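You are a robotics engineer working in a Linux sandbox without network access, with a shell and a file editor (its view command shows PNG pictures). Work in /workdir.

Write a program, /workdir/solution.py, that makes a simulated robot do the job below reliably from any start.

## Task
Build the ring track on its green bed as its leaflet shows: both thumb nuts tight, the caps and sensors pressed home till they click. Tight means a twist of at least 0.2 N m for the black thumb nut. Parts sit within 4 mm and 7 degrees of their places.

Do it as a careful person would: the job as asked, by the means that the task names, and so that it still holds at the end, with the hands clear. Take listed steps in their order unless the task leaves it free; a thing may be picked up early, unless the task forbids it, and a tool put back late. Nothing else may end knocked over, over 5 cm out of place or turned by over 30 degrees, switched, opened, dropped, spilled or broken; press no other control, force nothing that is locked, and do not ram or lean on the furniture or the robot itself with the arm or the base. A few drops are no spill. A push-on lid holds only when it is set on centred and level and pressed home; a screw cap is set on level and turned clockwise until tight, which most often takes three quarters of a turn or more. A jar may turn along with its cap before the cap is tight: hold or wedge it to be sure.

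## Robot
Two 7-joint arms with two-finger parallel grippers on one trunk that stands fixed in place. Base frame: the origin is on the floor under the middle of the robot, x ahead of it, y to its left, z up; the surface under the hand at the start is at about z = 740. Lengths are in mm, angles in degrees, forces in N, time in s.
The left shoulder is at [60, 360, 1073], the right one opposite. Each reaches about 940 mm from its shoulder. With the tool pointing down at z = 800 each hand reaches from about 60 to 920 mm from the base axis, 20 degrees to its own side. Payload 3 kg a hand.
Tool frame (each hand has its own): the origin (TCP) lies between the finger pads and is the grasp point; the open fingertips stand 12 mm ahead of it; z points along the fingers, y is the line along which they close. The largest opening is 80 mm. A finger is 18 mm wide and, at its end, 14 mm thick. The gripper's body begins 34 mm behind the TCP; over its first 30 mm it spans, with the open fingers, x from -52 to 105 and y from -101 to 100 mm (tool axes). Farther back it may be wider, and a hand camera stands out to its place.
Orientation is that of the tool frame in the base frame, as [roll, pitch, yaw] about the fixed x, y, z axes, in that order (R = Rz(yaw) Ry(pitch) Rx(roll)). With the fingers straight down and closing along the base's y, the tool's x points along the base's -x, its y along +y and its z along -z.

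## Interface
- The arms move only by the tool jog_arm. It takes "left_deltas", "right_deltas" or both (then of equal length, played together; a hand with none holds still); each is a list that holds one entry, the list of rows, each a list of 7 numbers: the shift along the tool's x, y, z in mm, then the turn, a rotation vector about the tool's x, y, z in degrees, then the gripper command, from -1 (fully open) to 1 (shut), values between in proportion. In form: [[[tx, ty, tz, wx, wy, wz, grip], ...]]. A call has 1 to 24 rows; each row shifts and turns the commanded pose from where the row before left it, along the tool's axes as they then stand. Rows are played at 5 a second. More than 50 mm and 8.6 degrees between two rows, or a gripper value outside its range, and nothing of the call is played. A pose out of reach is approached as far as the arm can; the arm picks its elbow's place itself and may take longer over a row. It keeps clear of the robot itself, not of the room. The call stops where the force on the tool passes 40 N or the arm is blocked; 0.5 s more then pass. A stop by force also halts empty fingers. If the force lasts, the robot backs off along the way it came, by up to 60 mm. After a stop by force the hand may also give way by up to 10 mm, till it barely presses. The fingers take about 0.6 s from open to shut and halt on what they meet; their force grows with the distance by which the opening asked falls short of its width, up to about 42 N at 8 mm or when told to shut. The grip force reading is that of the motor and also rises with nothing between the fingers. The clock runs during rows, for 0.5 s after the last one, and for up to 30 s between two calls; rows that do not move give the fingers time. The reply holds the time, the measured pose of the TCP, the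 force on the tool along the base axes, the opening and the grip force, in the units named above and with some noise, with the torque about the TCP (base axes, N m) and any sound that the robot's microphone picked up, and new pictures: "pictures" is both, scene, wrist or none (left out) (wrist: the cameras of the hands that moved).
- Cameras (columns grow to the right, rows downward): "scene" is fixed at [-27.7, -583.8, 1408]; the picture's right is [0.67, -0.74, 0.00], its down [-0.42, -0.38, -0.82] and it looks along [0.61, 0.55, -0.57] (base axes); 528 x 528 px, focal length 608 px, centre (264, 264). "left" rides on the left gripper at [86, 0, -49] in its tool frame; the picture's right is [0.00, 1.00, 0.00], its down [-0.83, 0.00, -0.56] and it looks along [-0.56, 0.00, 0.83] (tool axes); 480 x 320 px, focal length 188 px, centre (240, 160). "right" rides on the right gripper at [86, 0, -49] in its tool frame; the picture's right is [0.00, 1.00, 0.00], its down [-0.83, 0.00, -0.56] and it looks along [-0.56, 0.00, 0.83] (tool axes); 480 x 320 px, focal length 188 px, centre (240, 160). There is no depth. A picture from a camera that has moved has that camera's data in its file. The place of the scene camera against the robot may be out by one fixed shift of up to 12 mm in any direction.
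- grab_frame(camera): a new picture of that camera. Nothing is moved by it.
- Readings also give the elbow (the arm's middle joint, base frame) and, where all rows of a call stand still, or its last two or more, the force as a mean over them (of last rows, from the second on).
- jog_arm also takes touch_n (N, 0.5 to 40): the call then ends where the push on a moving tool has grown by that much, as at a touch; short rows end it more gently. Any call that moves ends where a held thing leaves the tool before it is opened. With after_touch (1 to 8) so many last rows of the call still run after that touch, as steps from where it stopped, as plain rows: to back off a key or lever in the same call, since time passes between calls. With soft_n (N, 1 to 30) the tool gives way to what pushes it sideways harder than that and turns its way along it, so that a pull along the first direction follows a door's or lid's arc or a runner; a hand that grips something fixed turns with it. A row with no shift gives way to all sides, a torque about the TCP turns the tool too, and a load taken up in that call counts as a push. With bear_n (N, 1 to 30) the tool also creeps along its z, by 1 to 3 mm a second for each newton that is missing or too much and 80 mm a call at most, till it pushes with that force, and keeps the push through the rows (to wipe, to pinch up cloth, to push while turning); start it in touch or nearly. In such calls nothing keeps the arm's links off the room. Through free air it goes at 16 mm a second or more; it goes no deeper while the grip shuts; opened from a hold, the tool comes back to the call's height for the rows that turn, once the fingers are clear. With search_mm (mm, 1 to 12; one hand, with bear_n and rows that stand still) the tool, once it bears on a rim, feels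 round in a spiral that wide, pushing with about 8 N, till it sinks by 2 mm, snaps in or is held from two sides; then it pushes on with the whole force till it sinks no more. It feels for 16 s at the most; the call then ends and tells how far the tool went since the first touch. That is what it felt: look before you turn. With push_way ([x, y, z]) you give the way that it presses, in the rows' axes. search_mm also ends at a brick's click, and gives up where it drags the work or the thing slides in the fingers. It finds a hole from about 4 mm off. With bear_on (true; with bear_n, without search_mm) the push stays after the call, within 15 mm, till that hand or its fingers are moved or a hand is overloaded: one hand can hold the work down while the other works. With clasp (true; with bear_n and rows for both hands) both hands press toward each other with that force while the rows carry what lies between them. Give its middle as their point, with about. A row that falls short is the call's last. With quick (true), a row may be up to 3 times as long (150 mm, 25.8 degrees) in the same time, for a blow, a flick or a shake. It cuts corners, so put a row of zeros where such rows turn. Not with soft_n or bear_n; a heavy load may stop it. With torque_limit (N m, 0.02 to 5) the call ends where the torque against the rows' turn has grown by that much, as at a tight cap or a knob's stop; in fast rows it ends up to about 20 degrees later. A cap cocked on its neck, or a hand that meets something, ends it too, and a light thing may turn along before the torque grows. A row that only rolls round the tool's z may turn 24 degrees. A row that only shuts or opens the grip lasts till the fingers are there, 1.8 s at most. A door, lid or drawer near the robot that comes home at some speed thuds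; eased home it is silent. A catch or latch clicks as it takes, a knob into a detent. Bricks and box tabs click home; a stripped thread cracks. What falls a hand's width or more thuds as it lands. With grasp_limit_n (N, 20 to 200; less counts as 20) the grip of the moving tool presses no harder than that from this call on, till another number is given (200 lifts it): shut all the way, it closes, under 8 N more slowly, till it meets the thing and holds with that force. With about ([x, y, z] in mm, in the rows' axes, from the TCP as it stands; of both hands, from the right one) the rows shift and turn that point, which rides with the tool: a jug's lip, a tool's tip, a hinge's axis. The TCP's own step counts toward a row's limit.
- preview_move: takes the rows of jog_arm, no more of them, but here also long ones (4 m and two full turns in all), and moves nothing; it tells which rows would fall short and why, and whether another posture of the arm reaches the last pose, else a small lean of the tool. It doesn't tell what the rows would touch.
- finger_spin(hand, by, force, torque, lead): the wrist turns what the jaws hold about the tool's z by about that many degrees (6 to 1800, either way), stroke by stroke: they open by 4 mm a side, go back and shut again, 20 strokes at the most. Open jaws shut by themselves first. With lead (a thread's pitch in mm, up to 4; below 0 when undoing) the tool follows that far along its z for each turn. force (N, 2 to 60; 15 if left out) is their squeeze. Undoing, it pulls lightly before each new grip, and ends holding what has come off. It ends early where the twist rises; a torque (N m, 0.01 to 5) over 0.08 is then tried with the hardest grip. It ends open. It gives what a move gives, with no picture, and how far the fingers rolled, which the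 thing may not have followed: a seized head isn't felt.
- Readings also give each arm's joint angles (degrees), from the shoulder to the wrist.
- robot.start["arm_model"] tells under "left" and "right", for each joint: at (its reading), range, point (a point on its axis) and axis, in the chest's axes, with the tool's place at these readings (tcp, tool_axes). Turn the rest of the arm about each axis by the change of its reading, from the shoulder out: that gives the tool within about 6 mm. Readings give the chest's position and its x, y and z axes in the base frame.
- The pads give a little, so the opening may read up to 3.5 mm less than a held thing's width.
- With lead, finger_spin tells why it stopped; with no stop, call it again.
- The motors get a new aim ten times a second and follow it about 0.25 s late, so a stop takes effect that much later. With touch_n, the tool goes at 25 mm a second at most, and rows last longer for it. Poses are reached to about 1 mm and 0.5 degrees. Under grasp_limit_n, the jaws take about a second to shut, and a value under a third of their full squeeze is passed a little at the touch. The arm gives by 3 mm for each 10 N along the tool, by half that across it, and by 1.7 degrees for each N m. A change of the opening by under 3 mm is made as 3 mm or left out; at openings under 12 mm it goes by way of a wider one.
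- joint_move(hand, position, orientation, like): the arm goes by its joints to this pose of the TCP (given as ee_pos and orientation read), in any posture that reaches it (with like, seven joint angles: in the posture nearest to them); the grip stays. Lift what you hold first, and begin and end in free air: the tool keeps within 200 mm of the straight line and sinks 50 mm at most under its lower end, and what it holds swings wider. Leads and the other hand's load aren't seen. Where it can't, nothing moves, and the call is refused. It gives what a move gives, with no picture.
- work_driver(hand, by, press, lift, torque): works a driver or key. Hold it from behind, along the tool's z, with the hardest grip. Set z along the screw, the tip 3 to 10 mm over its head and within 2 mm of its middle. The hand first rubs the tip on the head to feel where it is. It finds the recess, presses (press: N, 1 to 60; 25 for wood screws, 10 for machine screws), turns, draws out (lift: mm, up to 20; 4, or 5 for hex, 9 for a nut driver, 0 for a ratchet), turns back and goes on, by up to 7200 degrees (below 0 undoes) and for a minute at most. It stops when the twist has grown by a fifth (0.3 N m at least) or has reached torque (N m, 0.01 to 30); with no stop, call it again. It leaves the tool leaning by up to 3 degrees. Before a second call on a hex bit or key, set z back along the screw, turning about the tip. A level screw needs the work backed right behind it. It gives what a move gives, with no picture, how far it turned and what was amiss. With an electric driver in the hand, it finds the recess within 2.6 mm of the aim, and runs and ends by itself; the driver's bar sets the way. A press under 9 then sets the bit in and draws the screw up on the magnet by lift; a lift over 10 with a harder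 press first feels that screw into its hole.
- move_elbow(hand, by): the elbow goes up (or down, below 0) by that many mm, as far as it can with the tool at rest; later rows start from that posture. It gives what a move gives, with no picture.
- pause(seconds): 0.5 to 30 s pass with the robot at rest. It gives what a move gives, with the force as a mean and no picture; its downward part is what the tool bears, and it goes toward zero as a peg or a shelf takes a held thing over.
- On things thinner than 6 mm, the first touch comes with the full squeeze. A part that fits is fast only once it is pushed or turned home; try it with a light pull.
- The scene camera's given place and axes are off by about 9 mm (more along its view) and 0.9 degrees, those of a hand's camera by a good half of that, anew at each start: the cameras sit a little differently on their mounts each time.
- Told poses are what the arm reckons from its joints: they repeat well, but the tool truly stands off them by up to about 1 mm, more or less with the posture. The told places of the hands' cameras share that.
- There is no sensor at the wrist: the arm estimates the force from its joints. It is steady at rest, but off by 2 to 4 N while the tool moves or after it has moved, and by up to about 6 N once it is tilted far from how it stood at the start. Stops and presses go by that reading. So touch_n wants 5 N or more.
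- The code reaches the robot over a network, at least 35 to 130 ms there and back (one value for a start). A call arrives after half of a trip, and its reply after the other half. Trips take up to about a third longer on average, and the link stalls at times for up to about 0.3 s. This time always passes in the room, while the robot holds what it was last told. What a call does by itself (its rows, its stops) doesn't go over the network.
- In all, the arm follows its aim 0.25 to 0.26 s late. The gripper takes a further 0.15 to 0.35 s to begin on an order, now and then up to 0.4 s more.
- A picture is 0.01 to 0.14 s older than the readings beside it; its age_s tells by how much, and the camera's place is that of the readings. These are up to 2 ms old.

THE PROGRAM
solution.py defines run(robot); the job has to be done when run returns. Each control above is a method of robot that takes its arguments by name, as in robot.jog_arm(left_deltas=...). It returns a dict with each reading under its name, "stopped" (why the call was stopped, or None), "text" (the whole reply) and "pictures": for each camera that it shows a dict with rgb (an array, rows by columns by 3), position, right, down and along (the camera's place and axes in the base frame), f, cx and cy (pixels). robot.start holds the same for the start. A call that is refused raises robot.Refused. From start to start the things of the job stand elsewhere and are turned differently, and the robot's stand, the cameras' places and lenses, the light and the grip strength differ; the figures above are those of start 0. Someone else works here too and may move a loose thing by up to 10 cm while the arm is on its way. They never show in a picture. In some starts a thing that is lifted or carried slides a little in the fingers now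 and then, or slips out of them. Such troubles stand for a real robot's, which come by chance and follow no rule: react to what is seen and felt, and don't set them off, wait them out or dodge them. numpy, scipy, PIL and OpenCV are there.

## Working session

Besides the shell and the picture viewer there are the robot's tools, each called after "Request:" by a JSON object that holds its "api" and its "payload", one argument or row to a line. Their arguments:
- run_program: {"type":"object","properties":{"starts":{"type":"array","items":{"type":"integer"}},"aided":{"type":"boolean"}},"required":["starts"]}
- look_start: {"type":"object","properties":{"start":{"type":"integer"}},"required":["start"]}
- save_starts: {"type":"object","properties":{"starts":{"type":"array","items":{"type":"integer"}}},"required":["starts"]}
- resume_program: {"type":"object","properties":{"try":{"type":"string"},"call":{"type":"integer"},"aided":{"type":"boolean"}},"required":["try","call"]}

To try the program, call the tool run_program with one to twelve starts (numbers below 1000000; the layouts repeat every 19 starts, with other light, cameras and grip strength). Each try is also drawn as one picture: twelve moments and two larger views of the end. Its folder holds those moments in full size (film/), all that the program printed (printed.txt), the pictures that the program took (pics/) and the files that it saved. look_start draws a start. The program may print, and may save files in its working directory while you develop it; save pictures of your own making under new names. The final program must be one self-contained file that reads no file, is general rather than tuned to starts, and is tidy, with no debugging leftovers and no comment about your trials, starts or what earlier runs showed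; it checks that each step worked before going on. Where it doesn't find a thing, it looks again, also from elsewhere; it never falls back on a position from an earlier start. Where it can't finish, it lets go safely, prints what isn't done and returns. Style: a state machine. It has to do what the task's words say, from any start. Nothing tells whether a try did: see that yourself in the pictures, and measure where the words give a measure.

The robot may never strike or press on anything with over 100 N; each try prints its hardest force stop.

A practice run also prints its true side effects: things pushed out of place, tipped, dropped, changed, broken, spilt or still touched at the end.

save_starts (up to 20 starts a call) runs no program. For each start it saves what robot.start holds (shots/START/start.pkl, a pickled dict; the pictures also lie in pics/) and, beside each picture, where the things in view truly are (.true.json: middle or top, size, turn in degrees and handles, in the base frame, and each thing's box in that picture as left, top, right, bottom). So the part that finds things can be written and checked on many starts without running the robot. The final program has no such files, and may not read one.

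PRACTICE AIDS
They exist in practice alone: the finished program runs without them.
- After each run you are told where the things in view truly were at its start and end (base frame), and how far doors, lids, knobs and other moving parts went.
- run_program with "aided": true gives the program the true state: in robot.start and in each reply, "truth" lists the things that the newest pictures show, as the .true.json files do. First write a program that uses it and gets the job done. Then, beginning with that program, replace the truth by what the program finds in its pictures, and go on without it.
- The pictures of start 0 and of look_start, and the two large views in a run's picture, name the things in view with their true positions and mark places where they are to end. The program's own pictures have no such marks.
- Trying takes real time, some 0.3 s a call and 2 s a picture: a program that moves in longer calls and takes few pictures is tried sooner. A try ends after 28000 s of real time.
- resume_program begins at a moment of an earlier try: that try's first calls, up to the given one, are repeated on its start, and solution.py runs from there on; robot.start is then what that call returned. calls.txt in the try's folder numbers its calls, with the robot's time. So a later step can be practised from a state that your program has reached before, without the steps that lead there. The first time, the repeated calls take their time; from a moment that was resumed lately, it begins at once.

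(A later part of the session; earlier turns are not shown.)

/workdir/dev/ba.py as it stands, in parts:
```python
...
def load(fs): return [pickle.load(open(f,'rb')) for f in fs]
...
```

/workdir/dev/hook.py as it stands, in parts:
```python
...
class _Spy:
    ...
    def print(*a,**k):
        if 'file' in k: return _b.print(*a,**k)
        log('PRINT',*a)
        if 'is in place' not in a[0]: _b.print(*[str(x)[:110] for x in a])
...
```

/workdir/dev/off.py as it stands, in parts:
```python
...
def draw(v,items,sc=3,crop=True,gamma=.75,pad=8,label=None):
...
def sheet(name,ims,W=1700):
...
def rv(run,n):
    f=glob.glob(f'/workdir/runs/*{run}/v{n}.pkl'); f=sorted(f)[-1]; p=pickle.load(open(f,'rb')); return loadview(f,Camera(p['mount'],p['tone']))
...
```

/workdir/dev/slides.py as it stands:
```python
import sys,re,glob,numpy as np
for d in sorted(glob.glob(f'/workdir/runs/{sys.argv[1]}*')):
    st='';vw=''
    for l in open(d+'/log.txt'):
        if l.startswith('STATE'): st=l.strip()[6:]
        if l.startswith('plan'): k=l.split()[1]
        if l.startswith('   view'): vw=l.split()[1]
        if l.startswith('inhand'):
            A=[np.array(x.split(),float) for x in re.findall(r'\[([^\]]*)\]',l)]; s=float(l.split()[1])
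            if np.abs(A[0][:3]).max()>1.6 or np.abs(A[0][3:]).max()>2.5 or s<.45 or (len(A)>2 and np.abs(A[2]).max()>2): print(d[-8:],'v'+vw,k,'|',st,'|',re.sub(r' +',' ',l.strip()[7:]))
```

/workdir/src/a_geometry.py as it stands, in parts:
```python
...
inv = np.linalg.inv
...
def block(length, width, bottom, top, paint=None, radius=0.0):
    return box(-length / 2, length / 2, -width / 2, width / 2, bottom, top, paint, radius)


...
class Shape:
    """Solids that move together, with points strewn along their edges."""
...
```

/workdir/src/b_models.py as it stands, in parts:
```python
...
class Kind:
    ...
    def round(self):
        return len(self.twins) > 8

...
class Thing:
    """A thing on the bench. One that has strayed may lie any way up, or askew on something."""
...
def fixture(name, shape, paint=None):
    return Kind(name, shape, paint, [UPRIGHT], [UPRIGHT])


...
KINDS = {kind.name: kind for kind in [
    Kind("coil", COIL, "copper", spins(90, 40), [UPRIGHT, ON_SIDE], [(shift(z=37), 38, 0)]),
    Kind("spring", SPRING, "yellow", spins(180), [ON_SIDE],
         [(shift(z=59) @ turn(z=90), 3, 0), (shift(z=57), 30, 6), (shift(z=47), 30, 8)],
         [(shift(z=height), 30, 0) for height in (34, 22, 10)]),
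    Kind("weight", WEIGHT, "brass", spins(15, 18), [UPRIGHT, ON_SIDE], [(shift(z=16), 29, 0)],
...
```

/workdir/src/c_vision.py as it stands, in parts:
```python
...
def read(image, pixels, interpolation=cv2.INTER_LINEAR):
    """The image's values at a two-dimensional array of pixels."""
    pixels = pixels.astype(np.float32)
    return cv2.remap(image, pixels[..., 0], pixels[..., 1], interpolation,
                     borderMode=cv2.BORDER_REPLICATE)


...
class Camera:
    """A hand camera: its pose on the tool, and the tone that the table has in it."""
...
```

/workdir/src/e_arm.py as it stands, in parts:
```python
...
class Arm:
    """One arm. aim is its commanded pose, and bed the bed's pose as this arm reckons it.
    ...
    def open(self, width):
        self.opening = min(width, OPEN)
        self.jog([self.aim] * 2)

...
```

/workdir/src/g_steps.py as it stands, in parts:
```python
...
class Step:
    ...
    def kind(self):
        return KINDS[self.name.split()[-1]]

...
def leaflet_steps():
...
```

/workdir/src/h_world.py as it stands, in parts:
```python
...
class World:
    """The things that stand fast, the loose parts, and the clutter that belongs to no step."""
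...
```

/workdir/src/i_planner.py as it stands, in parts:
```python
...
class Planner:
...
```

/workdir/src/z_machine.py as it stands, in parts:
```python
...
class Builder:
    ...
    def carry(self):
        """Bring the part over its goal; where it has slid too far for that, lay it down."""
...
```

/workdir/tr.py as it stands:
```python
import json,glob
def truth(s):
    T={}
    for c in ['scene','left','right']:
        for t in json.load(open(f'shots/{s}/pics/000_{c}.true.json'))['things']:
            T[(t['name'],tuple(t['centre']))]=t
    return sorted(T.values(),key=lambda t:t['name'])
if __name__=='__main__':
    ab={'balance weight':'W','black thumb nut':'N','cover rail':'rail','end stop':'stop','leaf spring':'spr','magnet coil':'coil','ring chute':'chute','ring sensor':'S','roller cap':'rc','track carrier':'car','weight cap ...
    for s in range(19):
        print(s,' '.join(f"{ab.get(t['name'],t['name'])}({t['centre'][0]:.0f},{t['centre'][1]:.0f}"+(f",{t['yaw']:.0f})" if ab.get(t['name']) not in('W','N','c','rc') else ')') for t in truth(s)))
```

Request:
{"api": "run_program", "payload": {
  "starts": [121,122,123,124,125,126,127],
  "aided": true
}}

```text
start 121: the program ran to its end; ended at 997 s after 412 calls; force stops 0; side effects: none; picture: runs/023_start121/film.png
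truly, at the start (base frame, mm): leaf spring middle [574.0, -186.0, 780.0], turned -90.0 degrees; leaf spring middle [622.0, -190.0, 780.0], turned -90.0 degrees; magnet coil middle [562.0, -6.0, 760.0], turned 61.0 degrees; balance weight middle [722.0, -23.0, 749.0], turned 39.0 degrees; balance weight middle [592.0, -323.0, 749.0], turned -75.0 degrees; track carrier middle [680.0, 159.0, 768.0], turned 166.0 degrees; ring chute middle [725.0, 244.0, 750.0], turned -179.0 degrees; cover rail middle [653.0, 310.0, 744.0], turned -3.0 degrees; end stop middle [504.0, -318.0, 747.0], turned -38.0 degrees; weight cap middle [503.0, -151.0, 746.0], turned -107.0 degrees; weight cap middle [512.0, -100.0, 746.0], turned 57.0 degrees; black thumb nut middle [700.0, -227.0, 749.0], turned 174.0 degrees; black thumb nut middle [479.0, -195.0, 749.0], turned 79.0 degrees; ring sensor middle [611.0, -399.0, 748.0], turned 92.0 degrees; ring sensor middle [695.0, -393.0, 748.0], turned 79.0 degrees; bending roller middle [509.0, -427.0, 747.0], turned -90.0 degrees
truly, at the end (base frame, mm): leaf spring middle [644.0, -63.0, 797.0], turned -90.0 degrees; leaf spring middle [644.0, 43.0, 797.0], turned -90.0 degrees; magnet coil middle [644.0, -10.0, 780.0], turned -180.0 degrees; balance weight middle [644.0, -104.0, 769.0], turned 140.0 degrees; balance weight middle [644.0, 84.0, 769.0], turned 35.0 degrees; track carrier middle [644.0, -18.0, 843.0], turned -90.0 degrees; ring chute middle [644.0, -20.0, 854.0], turned -90.0 degrees; cover rail middle [644.0, -11.0, 858.0], turned -90.0 degrees; end stop middle [644.0, -117.0, 860.0], turned 90.0 degrees; weight cap middle [644.0, 84.0, 786.0], turned -62.0 degrees; weight cap middle [644.0, -104.0, 786.0], turned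 105.0 degrees; black thumb nut middle [654.0, -54.0, 871.0], turned 106.0 degrees; black thumb nut middle [654.0, 18.0, 871.0], turned 26.0 degrees; ring sensor middle [611.0, -399.0, 748.0], turned 92.0 degrees; ring sensor middle [637.0, 68.0, 871.0], turned 134.0 degrees; ring track leaflet middle [906.0, -10.0, 873.0], turned -90.0 degrees
Giving up: too many tries to find a way to take the right sensor
Not done: right sensor

start 122: the program ran to its end; ended at 1070 s after 458 calls; force stops 0; side effects: none; picture: runs/023_start122/film.png
truly, at the start (base frame, mm): leaf spring middle [424.0, -136.0, 780.0], turned -90.0 degrees; leaf spring middle [472.0, -140.0, 780.0], turned -90.0 degrees; magnet coil middle [593.0, -256.0, 760.0], turned 138.0 degrees; balance weight middle [450.0, -190.0, 749.0], turned -92.0 degrees; balance weight middle [322.0, 101.0, 749.0], turned -61.0 degrees; track carrier middle [594.0, 64.0, 768.0], turned -114.0 degrees; ring chute middle [512.0, 244.0, 750.0], turned 32.0 degrees; cover rail middle [490.0, 364.0, 744.0], turned 0.0 degrees; end stop middle [367.0, 31.0, 747.0], turned -20.0 degrees; weight cap middle [307.0, -52.0, 746.0], turned -9.0 degrees; weight cap middle [366.0, -238.0, 746.0], turned 25.0 degrees; black thumb nut middle [568.0, -77.0, 749.0], turned -15.0 degrees; black thumb nut middle [544.0, -183.0, 749.0], turned 24.0 degrees; ring sensor middle [301.0, -209.0, 748.0], turned -25.0 degrees; ring sensor middle [602.0, -330.0, 748.0], turned 83.0 degrees; ring track leaflet middle [756.0, 40.0, 873.0], turned -90.0 degrees
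truly, at the end (base frame, mm): leaf spring middle [494.0, -13.0, 797.0], turned -90.0 degrees; leaf spring middle [494.0, 93.0, 797.0], turned -90.0 degrees; magnet coil middle [494.0, 40.0, 780.0], turned 180.0 degrees; balance weight middle [494.0, -54.0, 769.0], turned -60.0 degrees; balance weight middle [494.0, 134.0, 769.0], turned -47.0 degrees; track carrier middle [494.0, 32.0, 843.0], turned -90.0 degrees; ring chute middle [494.0, 29.0, 854.0], turned -89.0 degrees; cover rail middle [494.0, 39.0, 858.0], turned -90.0 degrees; end stop middle [495.0, -68.0, 860.0], turned -90.0 degrees; weight cap middle [494.0, -54.0, 786.0], turned 21.0 degrees; weight cap middle [494.0, 134.0, 786.0], turned 11.0 degrees; black thumb nut middle [504.0, -4.0, 871.0], turned -115.0 degrees; black thumb nut middle [504.0, 68.0, 871.0], turned -28.0 degrees; ring sensor middle [486.0, 117.0, 871.0], turned -135.0 degrees; ring sensor middle [486.0, -40.0, 871.0], turned -39.0 degrees; ring track leaflet middle [756.0, 40.0, 873.0], turned -90.0 degrees
The ring track is built.

start 123: the program ran to its end; ended at 1242 s after 541 calls; force stops 1, the hardest at 40 N; side effects: none; picture: runs/023_start123/film.png
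truly, at the start (base frame, mm): leaf spring middle [574.0, -86.0, 780.0], turned -90.0 degrees; leaf spring middle [622.0, -90.0, 780.0], turned -90.0 degrees; magnet coil middle [508.0, -77.0, 760.0], turned 49.0 degrees; balance weight middle [756.0, 81.0, 749.0], turned 87.0 degrees; balance weight middle [722.0, 12.0, 749.0], turned -74.0 degrees; track carrier middle [490.0, 111.0, 768.0], turned 103.0 degrees; ring chute middle [591.0, 277.0, 750.0], turned -10.0 degrees; cover rail middle [619.0, 393.0, 744.0], turned -19.0 degrees; end stop middle [584.0, -26.0, 747.0], turned 42.0 degrees; weight cap middle [461.0, -153.0, 746.0], turned 123.0 degrees; weight cap middle [703.0, -129.0, 746.0], turned 81.0 degrees; black thumb nut middle [625.0, -290.0, 749.0], turned 145.0 degrees; black thumb nut middle [759.0, -90.0, 749.0], turned 121.0 degrees; ring sensor middle [707.0, -195.0, 748.0], turned 13.0 degrees; ring sensor middle [760.0, 182.0, 748.0], turned 76.0 degrees; bending roller middle [509.0, -327.0, 747.0], turned -90.0 degrees
truly, at the end (base frame, mm): leaf spring middle [644.0, 143.0, 797.0], turned -90.0 degrees; leaf spring middle [644.0, 37.0, 797.0], turned -90.0 degrees; magnet coil middle [644.0, 90.0, 780.0], turned 0.0 degrees; balance weight middle [644.0, -4.0, 769.0], turned -121.0 degrees; balance weight middle [644.0, 184.0, 769.0], turned -29.0 degrees; track carrier middle [644.0, 82.0, 843.0], turned -90.0 degrees; ring chute middle [644.0, 79.0, 854.0], turned -90.0 degrees; cover rail middle [644.0, 89.0, 858.0], turned -90.0 degrees; end stop middle [645.0, -18.0, 860.0], turned 90.0 degrees; weight cap middle [644.0, 184.0, 786.0], turned 107.0 degrees; weight cap middle [644.0, -4.0, 786.0], turned 67.0 degrees;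 black thumb nut middle [655.0, 46.0, 871.0], turned 101.0 degrees; black thumb nut middle [654.0, 118.0, 871.0], turned 153.0 degrees; ring sensor middle [636.0, 10.0, 871.0], turned -132.0 degrees; ring sensor middle [636.0, 167.0, 871.0], turned 96.0 degrees; roller cap middle [631.0, -207.0, 746.0], turned -80.0 degrees
lift: the left arm was stopped: stopped in row 4 (left hand): the held thing left the tool; the commanded pose
carry: the left arm was stopped: stopped in row 4 (left hand): the held thing left the tool; the commanded pos
lift: the left arm was stopped: stopped in row 4 (left hand): the held thing left the tool; the commanded pose
The ring track is built.

start 124: the program ran to its end; ended at 1048 s after 467 calls; force stops 0; side effects: none; picture: runs/023_start124/film.png
truly, at the start (base frame, mm): leaf spring middle [424.0, -136.0, 780.0], turned -90.0 degrees; leaf spring middle [472.0, -140.0, 780.0], turned -90.0 degrees; magnet coil middle [402.0, 104.0, 760.0], turned 88.0 degrees; balance weight middle [320.0, 98.0, 749.0], turned -59.0 degrees; balance weight middle [586.0, 27.0, 749.0], turned -32.0 degrees; track carrier middle [472.0, 212.0, 768.0], turned 2.0 degrees; ring chute middle [510.0, 292.0, 750.0], turned -3.0 degrees; cover rail middle [482.0, 367.0, 744.0], turned 1.0 degrees; end stop middle [432.0, -89.0, 747.0], turned 77.0 degrees; weight cap middle [616.0, 86.0, 746.0], turned -21.0 degrees; weight cap middle [434.0, -281.0, 746.0], turned 110.0 degrees; black thumb nut middle [588.0, -318.0, 749.0], turned 108.0 degrees; black thumb nut middle [602.0, -210.0, 749.0], turned -92.0 degrees; ring sensor middle [343.0, -101.0, 748.0], turned 28.0 degrees; ring sensor middle [369.0, -280.0,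 748.0], turned -79.0 degrees; roller cap middle [429.0, -367.0, 746.0], turned -90.0 degrees
truly, at the end (base frame, mm): leaf spring middle [494.0, -13.0, 797.0], turned -90.0 degrees; leaf spring middle [494.0, 93.0, 797.0], turned -90.0 degrees; magnet coil middle [494.0, 40.0, 780.0], turned 90.0 degrees; balance weight middle [494.0, 134.0, 769.0], turned 13.0 degrees; balance weight middle [494.0, -54.0, 769.0], turned 85.0 degrees; track carrier middle [494.0, 32.0, 843.0], turned -90.0 degrees; ring chute middle [494.0, 30.0, 854.0], turned -90.0 degrees; cover rail middle [494.0, 39.0, 858.0], turned -90.0 degrees; end stop middle [494.0, -67.0, 860.0], turned 90.0 degrees; weight cap middle [494.0, 134.0, 786.0], turned -61.0 degrees; weight cap middle [494.0, -54.0, 786.0], turned 168.0 degrees; black thumb nut middle [504.0, 68.0, 871.0], turned 137.0 degrees; black thumb nut middle [504.0, -4.0, 871.0], turned -81.0 degrees; ring sensor middle [486.0, -40.0, 871.0], turned -90.0 degrees; ring sensor middle [486.0, 117.0, 871.0], turned -135.0 degrees; wire clamp middle [359.0, -437.0, 748.0], turned -90.0 degrees
The ring track is built.

start 125: the program ran to its end; ended at 988 s after 442 calls; force stops 0; side effects: none; picture: runs/023_start125/film.png
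truly, at the start (base frame, mm): leaf spring middle [474.0, -36.0, 780.0], turned -90.0 degrees; leaf spring middle [522.0, -40.0, 780.0], turned -90.0 degrees; magnet coil middle [678.0, -108.0, 760.0], turned 174.0 degrees; balance weight middle [407.0, 95.0, 749.0], turned -143.0 degrees; balance weight middle [658.0, 79.0, 749.0], turned 180.0 degrees; track carrier middle [429.0, 275.0, 768.0], turned 178.0 degrees; ring chute middle [544.0, 383.0, 750.0], turned 0.0 degrees; cover rail middle [569.0, 446.0, 744.0], turned -1.0 degrees; end stop middle [376.0, 7.0, 747.0], turned -126.0 degrees; weight cap middle [611.0, -106.0, 746.0], turned -27.0 degrees; weight cap middle [431.0, -141.0, 746.0], turned -37.0 degrees; black thumb nut middle [494.0, 8.0, 749.0], turned 85.0 degrees; black thumb nut middle [356.0, -154.0, 749.0], turned -80.0 degrees; ring sensor middle [549.0, -239.0, 748.0], turned -127.0 degrees; ring sensor middle [683.0, -13.0, 748.0], turned 102.0 degrees; wire former middle [584.0, -326.0, 751.0], turned -90.0 degrees
truly, at the end (base frame, mm): leaf spring middle [544.0, 87.0, 797.0], turned -90.0 degrees; leaf spring middle [544.0, 193.0, 797.0], turned -90.0 degrees; magnet coil middle [544.0, 140.0, 780.0], turned -90.0 degrees; balance weight middle [544.0, 234.0, 769.0], turned -120.0 degrees; balance weight middle [544.0, 46.0, 769.0], turned 102.0 degrees; track carrier middle [545.0, 132.0, 843.0], turned -90.0 degrees; ring chute middle [545.0, 130.0, 854.0], turned -90.0 degrees; cover rail middle [545.0, 139.0, 858.0], turned -90.0 degrees; end stop middle [544.0, 33.0, 860.0], turned -90.0 degrees; weight cap middle [544.0, 46.0, 786.0], turned 3.0 degrees; weight cap middle [544.0, 234.0, 786.0], turned -52.0 degrees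; black thumb nut middle [555.0, 96.0, 871.0], turned -168.0 degrees; black thumb nut middle [554.0, 168.0, 871.0], turned -37.0 degrees; ring sensor middle [537.0, 218.0, 871.0], turned 15.0 degrees; ring sensor middle [536.0, 61.0, 871.0], turned 29.0 degrees; thrust washer middle [409.0, -414.0, 744.0], turned -90.0 degrees
The ring track is built.

start 126: the program ran to its end; ended at 1044 s after 444 calls; force stops 0; side effects: none; picture: runs/023_start126/film.png
truly, at the start (base frame, mm): leaf spring middle [524.0, -136.0, 780.0], turned -90.0 degrees; leaf spring middle [572.0, -140.0, 780.0], turned -90.0 degrees; magnet coil middle [429.0, -130.0, 760.0], turned -126.0 degrees; balance weight middle [447.0, -200.0, 749.0], turned 101.0 degrees; balance weight middle [691.0, 45.0, 749.0], turned 176.0 degrees; track carrier middle [482.0, 14.0, 768.0], turned -76.0 degrees; ring chute middle [495.0, 251.0, 750.0], turned -148.0 degrees; cover rail middle [648.0, 291.0, 744.0], turned -84.0 degrees; end stop middle [544.0, -312.0, 747.0], turned 52.0 degrees; weight cap middle [737.0, -199.0, 746.0], turned -25.0 degrees; weight cap middle [720.0, -260.0, 746.0], turned -144.0 degrees; black thumb nut middle [724.0, -103.0, 749.0], turned 161.0 degrees; black thumb nut middle [670.0, -97.0, 749.0], turned 37.0 degrees; ring sensor middle [503.0, -238.0, 748.0], turned -170.0 degrees; ring sensor middle [455.0, -280.0, 748.0], turned -178.0 degrees; bending roller middle [459.0, -377.0, 747.0], turned -90.0 degrees
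truly, at the end (base frame, mm): leaf spring middle [594.0, -13.0, 797.0], turned -90.0 degrees; leaf spring middle [594.0, 93.0, 797.0], turned -90.0 degrees; magnet coil middle [594.0, 40.0, 780.0], turned -90.0 degrees; balance weight middle [594.0, 134.0, 769.0], turned 146.0 degrees; balance weight middle [594.0, -54.0, 769.0], turned -82.0 degrees; track carrier middle [595.0, 32.0, 843.0], turned -90.0 degrees; ring chute middle [594.0, 30.0, 854.0], turned -91.0 degrees; cover rail middle [595.0, 39.0, 858.0], turned -90.0 degrees; end stop middle [594.0, -67.0, 860.0], turned 89.0 degrees; weight cap middle [594.0, -54.0, 786.0], turned 40.0 degrees; weight cap middle [594.0, 134.0, 786.0], turned -101.0 degrees; black thumb nut middle [605.0, 68.0, 871.0], turned 174.0 degrees; black thumb nut middle [605.0, -4.0, 871.0], turned -111.0 degrees; ring sensor middle [587.0, -40.0, 871.0], turned -75.0 degrees; ring sensor middle [586.0, 117.0, 871.0], turned 148.0 degrees; ring track leaflet middle [856.0, 40.0, 873.0], turned -90.0 degrees
The ring track is built.

start 127: the program ran to its end; ended at 1030 s after 445 calls; force stops 0; side effects: none; picture: runs/023_start127/film.png
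truly, at the start (base frame, mm): leaf spring middle [574.0, -86.0, 780.0], turned -90.0 degrees; leaf spring middle [622.0, -90.0, 780.0], turned -90.0 degrees; magnet coil middle [480.0, -122.0, 760.0], turned -123.0 degrees; balance weight middle [528.0, 99.0, 749.0], turned -98.0 degrees; balance weight middle [534.0, 25.0, 749.0], turned 128.0 degrees; track carrier middle [545.0, 212.0, 768.0], turned 151.0 degrees; ring chute middle [616.0, 333.0, 750.0], turned -12.0 degrees; cover rail middle [610.0, 415.0, 744.0], turned 1.0 degrees; end stop middle [714.0, 0.0, 747.0], turned 7.0 degrees; weight cap middle [638.0, -262.0, 746.0], turned 126.0 degrees; weight cap middle [760.0, -49.0, 746.0], turned 79.0 degrees; black thumb nut middle [591.0, -162.0, 749.0], turned 164.0 degrees; black thumb nut middle [645.0, -144.0, 749.0], turned -137.0 degrees; ring sensor middle [736.0, 238.0, 748.0], turned 116.0 degrees; ring sensor middle [776.0, -138.0, 748.0], turned 40.0 degrees; bending roller middle [509.0, -327.0, 747.0], turned -90.0 degrees
truly, at the end (base frame, mm): leaf spring middle [644.0, 143.0, 797.0], turned -90.0 degrees; leaf spring middle [644.0, 37.0, 797.0], turned -90.0 degrees; magnet coil middle [644.0, 90.0, 780.0], turned -180.0 degrees; balance weight middle [644.0, -4.0, 769.0], turned -157.0 degrees; balance weight middle [644.0, 184.0, 769.0], turned 38.0 degrees; track carrier middle [645.0, 82.0, 843.0], turned -90.0 degrees; ring chute middle [645.0, 79.0, 854.0], turned -90.0 degrees; cover rail middle [644.0, 89.0, 858.0], turned -91.0 degrees; end stop middle [644.0, -18.0, 860.0], turned 90.0 degrees; weight cap middle [644.0, 184.0, 786.0], turned 130.0 degrees; weight cap middle [644.0, -4.0, 786.0], turned 136.0 degrees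; black thumb nut middle [655.0, 118.0, 871.0], turned -169.0 degrees; black thumb nut middle [655.0, 46.0, 871.0], turned 171.0 degrees; ring sensor middle [636.0, 10.0, 871.0], turned -136.0 degrees; ring sensor middle [637.0, 167.0, 871.0], turned 165.0 degrees; wire clamp middle [509.0, -387.0, 748.0], turned -90.0 degrees
The ring track is built.
```

```bash
cd /workdir && cp -r src src_023; sed -i "s/,'| J3 max'.*/,'\\\\n')/" dev/brief.py; python dev/brief.py 023 | sed 's/ | The ring track is built[^|]*//'; python dev/slides.py 023 | grep -v "spring" | cut -c1-130; grep -n -B6 -A6 "40 N\|force on the tool passed\|passed" runs/023_start123/log.txt | cut -c1-200 | head -30
```

```text
023_start121 approach->search left cap call 169 | found stop[307 -141 7] tilt0 | approach->search left cap call 182 | found nut[257 -155 9] tilt0 | choose->search right sensor call 398 | found sensor[389 -34 8] tilt90 | choose->search right sensor call 404 | found sensor[389 -34 8] tilt90 | Giving up: too many tries to find a way to take the right sensor @choose right sensor call 410 | Not done: right sensor @finish right sensor call 410 | spins 1000 900 234! 1010 900 234! 

023_start122 carrier [-24 100 27] ASIDE to [300 -30] right cost 6.2 | found carrier[299 -29 27] tilt0 | approach->search chute call 261 | found chute[-185 -66 10] tilt0 | sensor [370 108 8] ASIDE to [263.5 10 ] right cost 12.2 | found sensor[280 6 8] tilt90| spins 1020 900 209! 1020 890 209! 

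023_start123 stop [117 -60 7] ASIDE to [280 -100] right cost 6.2 | found stop[279 -100 7] tilt0 | sensor [-92 116 8] ASIDE to [-93.5 -100 ] left cost 13.8 | found sensor[-110 -97 8] tilt90 | SLIP @lift right weight call 196 | found weight[8 118 9] tilt0 | SLIP @carry right weight call 216 | found weight[69 100 9] tilt0 | SLIP @lift carrier call 304 | found carrier[-20 -154 27] tilt0 | nut [380 -19 9] ASIDE to [200 -180] right cost 6.0 | found nut[200 -177 9] tilt0 | insert stop call 476| spins 980 900 281! 1130 900 138! 

023_start124 approach->search left cap call 175 | found chute[-252 16 10] tilt0 | approach->search left cap call 188 | found chute[-252 16 10] tilt0 | approach->search left cap call 201 | found chute[-252 16 10] tilt0 | approach->search left cap call 214 | found chute[-252 16 10] tilt0 | approach->search left cap call 227 | found chute[-252 17 10] tilt0| spins 980 940 209! 1010 900 235! 

023_start125 nut [132 -50 9] ASIDE to [20 -150] left cost 8.3 | found nut[20 -150 9] tilt0 | sensor [153 138 8] ASIDE to [281.8 24.3] left cost 12.8 | found sensor[292 12 8] tilt90| spins 1130 900 111! 1140 900 94! 

023_start126 approach->search right cap call 192 | found cap[256 57 6] tilt0 | nut [138 75 9] ASIDE to [0 -160] right cost 8.4 | found nut[0 -159 9] tilt0 | insert stop call 383| spins 1000 900 256! 1140 900 262! 

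023_start127 stop [91 70 7] ASIDE to [-60 -180] right cost 3.6 | found stop[-59 -180 7] tilt0 | sensor [-147 92 8] ASIDE to [-211.8 -4.3] left cost 15.2 | found sensor[-223 8 8] tilt90| spins 1130 900 108! 1000 900 247! 

start122 v66 cap | insert left cap call 177 | 0.36 [ 0.1 0.1 -0.4 -0. -0.4 -0. ] true [0. 0. 7.] tilt 0 err [-0. -0. -0.]
start122 v67 cap | insert left cap call 177 | 0.40 [0.1 0.1 0.1 0. 0.1 0. ] true [ 0. -0. 7.] tilt 0 err [-0. 0. 1.]
start122 v74 cap | insert right cap call 201 | 0.39 [ 0.1 -0. -0.1 0. 0.2 0. ] true [-0. 0. 8.] tilt 1 err [ 0. -0. -1.]
start122 v123 nut | insert right nut call 348 | 0.39 [ 0.2 0.1 -0.1 0.1 -0.1 -0. ] true [ 0. -0. 6.] tilt 1 err [ 0. 0. -1.]
start122 v124 nut | insert right nut call 348 | 0.44 [ 0.2 -0.1 0.1 -0.1 -0.9 -0. ] true [ 0. -0. 6.] tilt 1 err [ 0. 0. -0.]
start123 v25 stop | carry coil call 59 | 0.41 [-0.2 -0.1 -0.5 -0. -0.2 0. ] true [-1. 0. 7.] tilt 0 err [ 1. -0. -1.]
start123 v26 stop | set_down coil call 61 | 0.40 [-0.1 -0.1 -0.5 -0. -0. 0. ] true [-1. 0. 7.] tilt 1 err [ 1. -0. -2.]
start123 v98 cap | insert right cap call 284 | 0.41 [0. 0. 0. 0. 0. 0.] true [0. 0. 8.] tilt 0 err [-0. 0. 0.]
start123 v99 cap | insert right cap call 284 | 0.39 [ 0. -0. -0.1 0. -0.2 0. ] true [-0. 1. 8.] tilt 0 err [ 0. -1. 1.]
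start123 v133 nut | carry left nut call 392 | 0.30 [ 0. 0. 0. -0. 0. 0.] true [-1. 0. 6.] tilt 0 err [ 1. -0. -0.]
start123 v134 nut | insert left nut call 394 | 0.36 [-0.1 0.2 0.4 -0. 0.5 0. ] true [-1. 1. 7.] tilt 0 err [ 1. -0. -1.]
start123 v135 nut | insert left nut call 394 | 0.36 [-0. -0.1 0. 0. 0.2 -0. ] true [-1. -0. 6.] tilt 0 err [ 1. 0. -0.]
start123 v136 nut | insert left nut call 394 | 0.40 [-0.2 0.1 -0.2 -0. 1.1 0. ] true [-1. 1. 6.] tilt 1 err [ 1. -0. 0.]
start123 v175 sensor | carry right sensor call 524 | 0.50 [-0.2 0.2 -0.2 -0. 0.4 0. ] true [-6. 0. 13.] tilt 90 err [ 4. -0. -2.]
start123 v176 sensor | insert right sensor call 527 | 0.61 [-0.3 0. 0.5 -0. 0.3 -0. ] true [-5. -0. 13.] tilt 1 err [ 3. 1. -2.]
start123 v177 sensor | insert right sensor call 527 | 0.59 [-1.7 -0. 1.2 0. 0.3 0. ] true [-6. -0. 13.] tilt 1 err [ 2. 1. -0.]
start124 v98 cap | insert right cap call 269 | 0.44 [ 0.2 0. -0.1 -0. 0.1 -0. ] true [-1. -0. 8.] tilt 0 err [ 1. 0. -1.]
start124 v99 cap | insert right cap call 269 | 0.28 [-0. 0. 0. -0. -0. 0.] true [-1. -0. 8.] tilt 0 err [ 1. 0. -0.]
start125 v150 sensor | insert right sensor call 428 | 0.46 [ 2.1 -0.1 1.7 0. -0. -0. ] true [-0. -1. 12.] tilt 0 err [2. 1. 3.]
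start126 v125 nut | insert right nut call 348 | 0.42 [ 0.3 -0.1 -0.1 0. -0.4 0. ] true [-1. -0. 6.] tilt 0 err [ 1. 0. -1.]
start126 v144 sensor | insert left sensor call 405 | 0.84 [ 0.3 0. -0.3 0. 0. 0. ] true [-4. 0. 13.] tilt 1 err [ 3. -0. -1.]
start126 v145 sensor | insert left sensor call 405 | 0.87 [ 0.3 -0. -0.2 -0. 0.2 -0. ] true [-4. 0. 13.] tilt 0 err [ 3. -0. -1.]
564-follow carrier 0.90 [ 0.8 -0.6 -0.1  0.   0.   0.1]
565-   #301 jog l t498 [493.6  98.3 797.4] F [-1.1 -0.2 -0.3] w 56.2
566-   #302 jog l t498 [493.6  98.3 797.5] F [-1.1 -0.2 -0.4] w 56.2
567-   view 103
568-follow carrier 0.89 [-0.2  0.   0.  -0.   0.1  0. ]
569-STATE grasp carrier call 302
570:   #303 jog l t501 [493.5  97.6 768.1] F [ 0.7 -0.7 -0.2] w 56.2 touch_n=10 stops so far: 1, the hardest at 40 N stopped in row 10 (left hand): the force on the tool passed its limit at 40 N (the 
571:   #304 jog l t503 [493.4  97.6 768.1] F [ 0.  -0.5  0.8] w 41.8 stops so far: 1, the hardest at 40 N
572-STATE lift carrier call 304
573:   #305 jog l t505 [493.9  98.4 803.1] F [-0.5 -1.1 -0.4] w 15.5 stops so far: 1, the hardest at 40 N stopped in row 4 (left hand): the held thing left the tool
574-PRINT lift: the left arm was stopped: stopped in row 4 (left hand): the held thing left the tool; the commanded pose is now the measured one
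575-STATE recover carrier call 305
576:   #306 jog l t506 [493.8  98.4 803.1] F [-0.6 -1.1 -0.2] w 0.0 stops so far: 1, the hardest at 40 N
577:   #307 jog l t507 [493.8  98.4 803.1] F [-0.6 -1.  -0.2] w 20.0 stops so far: 1, the hardest at 40 N
578:   #308 jog l t508 [493.7  98.6 823.1] F [ 0.7 -0.8 -0.6] w 20.0 stops so far: 1, the hardest at 40 N
579-STATE search carrier call 308
580:   #309 jog l t512 [470.4 172.5 921. ] F [-0.1 -0.2 -0.7] w 79.9 stops so far: 1, the hardest at 40 N
581:   #310 jog l t512 [470.4 172.4 920.9] F [-0.1 -0.4 -0.8] w 79.9 stops so far: 1, the hardest at 40 N
582-   view 104
583:   #311 jog l t514 [470.5  52.  920.7] F [-0.9 -0.1 -1.2] w 79.9 stops so far: 1, the hardest at 40 N
584:   #312 jog l t515 [470.5  52.  920.6] F [-0.8  0.  -1.2] w 79.9 stops so far: 1, the hardest at 40 N
585-   view 105
586:   #313 jog l t516 [560.8 112.4 920.5] F [-0.5  0.1 -0.2] w 79.9 stops so far: 1, the hardest at 40 N
587:   #314 jog l t517 [560.8 112.4 920.5] F [-0.8  0.2 -0.2] w 79.9 stops so far: 1, the hardest at 40 N
588-   view 106
589-follow carrier -0.24 [-0.8  0.3  0.  -0.2  0.1  0.2]
590-found carrier[ -20. -154.   27.] tilt0 missing [] clutter [ 362. -121.] [298. -11.] [361. -12.] [364.  27.] 3s
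591-STATE choose carrier call 314
592-plan carrier [ -20. -154.   27.] final left cost 5.5 leans 20 20 [-14.   0.  27.]  0s
593-STATE approach carrier call 316
```

```bash
cd /workdir && sed -n 570p runs/023_start123/log.txt; grep -B14 "STATE grasp carrier call 302" runs/023_start123/log.txt | grep ^plan; grep -E "^30[2-4] " runs/023_start123/joints.txt; for s in 123 126; do sed -n '/STATE insert stop/,/STATE check stop/p' runs/023_start$s/log.txt | sed 's/stops so far.*40 N//' | grep -v -E '^   (view|#.* w [0-9. ]+$)' | cut -c1-150; done; for s in 121 122 124 126; do grep -B4 "STATE search" runs/023_start$s/log.txt | grep -A2 "  view" | tr '\n' ' ' | sed 's/follow[^]]*]//g' | cut -c1-300; echo; done
cat >> dev/off.py <<'E'
class _R: pass
def load_state(run,call=None):
    fs=sorted(glob.glob(f'/workdir/runs/{run}/state*.pkl'),key=lambda f:int(re.findall(r'\d+',f)[-1]))
    f=[f for f in fs if call is None or int(re.findall(r'\d+',f)[-1])<=call][-1]; st=pickle.load(open(f,'rb'))
    r=_R(); r.start=pickle.load(open('shots/0/start.pkl','rb')); arms=[Arm(r,'left'),Arm(r,'right')]; w=World(st['bed']); steps=leaflet_steps()
    w.fast=[Thing(KINDS[k],T) for k,T in st['fast']]; w.loose=[Thing(KINDS[k],T) for k,T in st['loose']]
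    w.clutter=[Thing(fixture('clutter',Shape([block(s[0],s[1],0,22)])),T) for s,T in st['clutter']]
    for i,a in enumerate(arms): a.bed=st['beds'][i]; a.camera=Camera(*st['cams'][i]); a.aim=st['aims'][i]; a.parked=st['parked'][i]
    for s,d in zip(steps,st['done']): s.done=d
    return w,arms,steps,Planner(w,arms,steps)
E
cat > /tmp/d.py <<'E'
exec(open('/workdir/dev/off.py').read())
w,arms,steps,P=load_state('023_start121'); uv=lambda p:carry(inv(w.bed),p).round()
print([(uv(t.middle)[:2],np.ptp(t.kind.shape.corners,axis=0).round()) for t in w.clutter])
n=max(int(re.findall(r'\d+',f)[-1]) for f in glob.glob('runs/023_start121/v*.pkl'))
ims=[draw(rv('023_start121',k),[(t.kind.shape,t.pose) for t in w.clutter+w.loose],1.6,crop=False) for k in (n-1,n-2)]
ims+=[draw(rv('023_start123',103),[],1.6)]
w,arms,steps,P=load_state('023_start124',170)
ims+=[draw(rv('023_start124',65),[],1.6)]
sheet('a',ims)
E
python /tmp/d.py
```

```text
   #303 jog l t501 [493.5  97.6 768.1] F [ 0.7 -0.7 -0.2] w 56.2 touch_n=10 stops so far: 1, the hardest at 40 N stopped in row 10 (left hand): the force on the tool passed its limit at 40 N (the readings are from after the stop)
plan carrier [ -21. -154.   27.] final left cost 6.0 leans 20 20 [-14.   0.  27.]  0s
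302 1 493.6 98.3 797.5 -179.9 -20.0 103.3 9.0 30.5 25.2 122.3 -34.7 50.7 -16.7
303 1 493.5 97.6 768.1 -179.9 -20.0 103.2 10.5 34.5 23.3 121.1 -37.2 48.5 -14.7
304 1 493.4 97.6 768.1 -179.9 -20.0 103.3 10.5 34.5 23.3 121.1 -37.2 48.4 -14.6
STATE insert stop call 466
inhand 0.66 [-0.1  0.1  0.1  0.   0.2 -0. ] true [-1.  1.  7.] tilt 0 err [ 1. -0. -0.]
inhand 0.67 [-0.   0.  -0.   0.  -0.2 -0. ] true [-2.  1.  8.] tilt 0 err [ 2. -0. -1.]
base chute 0.34 [ 0.3  0.4 -0.   0.   0.   0.1]
seat [644.8 -17.6 867.1] shift [0. 0. 0.]
   #470 jog r t1088 [645.  -17.4 878.9] F [ 0.6 -2.8  0.5] w 41.4 touch_n=6  stopped in row 9 (right hand): TOUCH
   #471 jog r t1091 [646.  -18.1 877. ] F [-0.3 -5.6  6.5] w 41.4 bear_n=8 
   #472 jog r t1108 [649.7 -13.8 874.3] F [ 1.7 -1.   5.9] w 41.4 bear_n=10 search_mm=3 the right tool went since the first touch: [3.8, 4.1, -2.9] 
inhand 0.62 [-0.   0.  -0.  -0.  -0.2  0. ] true [-1.  1.  7.] tilt 1 err [ 1.  0. -0.]
STATE carry stop call 474
inhand 0.65 [-0.  -0.   0.1 -0.   0.2  0. ] true [-1.  0.  7.] tilt 1 err [1. 1. 0.]
STATE insert stop call 476
inhand 0.65 [-0. -0.  0.  0. -0. -0.] true [-1.  1.  7.] tilt 1 err [ 1.  0. -0.]
inhand 0.63 [-0. -0.  0.  0. -0. -0.] true [-1.  1.  7.] tilt 0 err [ 1. -0.  0.]
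base chute 0.36 [ 0.8  0.3 -0.   0.   0.   0. ]
seat [644.8 -17.7 867.2] shift [0. 0. 0.]
   #480 jog r t1119 [644.6 -18.4 868.2] F [ 0.1 -0.2 -0.7] w 41.4 touch_n=6  stopped in row 11 (right hand): TOUCH
inhand 0.64 [ 0.1  0.  -0.1 -0.  -0.1  0. ] true [-1.  1.  7.] tilt 0 err [ 0. -0.  0.]
STATE check stop call 483
STATE insert stop call 373
inhand 0.77 [-0.1 -0.   0.   0.  -0.  -0. ] true [-1.  1.  6.] tilt 0 err [ 1. -1.  0.]
inhand 0.74 [-0. -0.  0. -0. -0.  0.] true [-1. -0.  7.] tilt 0 err [ 1.  0. -1.]
base chute 0.48 [ 0.4 -0.2 -0.  -0.   0.  -0.1]
seat [593.6 -68.3 866.8] shift [-0.4 -0.4 -0. ]
   #377 jog r t904 [593.9 -67.8 878. ] F [ 0.1  0.1 -0.3] w 41.6 touch_n=6 stopped in row 8 (right hand): TOUCH
   #378 jog r t906 [594.7 -67.9 877.8] F [-1.1 -1.9  7.8] w 41.6 bear_n=8
   #379 jog r t923 [596.4 -65.6 873.6] F [ 1.1 -3.7 10. ] w 41.6 bear_n=10 search_mm=3 the right tool went since the first touch: [1.6, 2.1, -4.3]
inhand 0.69 [ 0.   0.  -0.  -0.1 -0.   0. ] true [-1. -0.  6.] tilt 0 err [ 1.  0. -0.]
STATE carry stop call 381
inhand 0.75 [ 0.1  0.  -0.1 -0.   0.   0. ] true [-1.  0.  6.] tilt 0 err [ 1. -0. -0.]
STATE insert stop call 383
inhand 0.78 [ 0.1  0.  -0.1  0.1  0.1  0. ] true [-1.  1.  6.] tilt 0 err [ 1. -1. -0.]
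inhand 0.73 [-0.2 -0.1  0.1  0.  -0.1 -0.1] true [-1.  1.  7.] tilt 0 err [ 1. -1. -1.]
base chute 0.53 [ 0.2 -0.4 -0.  -0.  -0.  -0.1]
seat [593.4 -68.  866.7] shift [-0.7 -0.2 -0. ]
   #387 jog r t934 [593.2 -67.8 867.1] F [0.5 0.3 0.3] w 41.6 touch_n=6 stopped in row 12 (right hand): TOUCH
inhand 0.65 [ 0.  -0.  -0.  -0.  -0.1  0. ] true [-1.  0.  6.] tilt 0 err [ 1. -0.  0.]
STATE check stop call 390
   view 64  STATE search left cap call 169 --    view 69  STATE search left cap call 182 --    view 141 refine sensor 0.36 [-0.5  0.4 -0.7 -0.1  0.   0. ] PRINT The left sensor is in place. --    view 144  found sensor[389. -34.   8.] tilt90 missing [] clutter [363. -38.] 1s 

   view 92  STATE search chute call 261 

   view 64  STATE search left cap call 175 --    view 69  STATE search left cap call 188 --    view 74  STATE search left cap call 201 --    view 79  STATE search left cap call 214 --    view 84  STATE search left cap call 227 

   view 71  STATE search right cap call 192 

[(array([363., -36.]), array([ 21., 272.,  22.])), (array([ 416., -137.]), array([28., 29., 22.])), (array([ 478., -137.]), array([23., 20., 22.])), (array([474., -66.]), array([38., 35., 22.])), (array([408., -66.]), array([20., 23., 22.])), (array([459.,  45.]), array([110.,  65.,  22.]))]
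```

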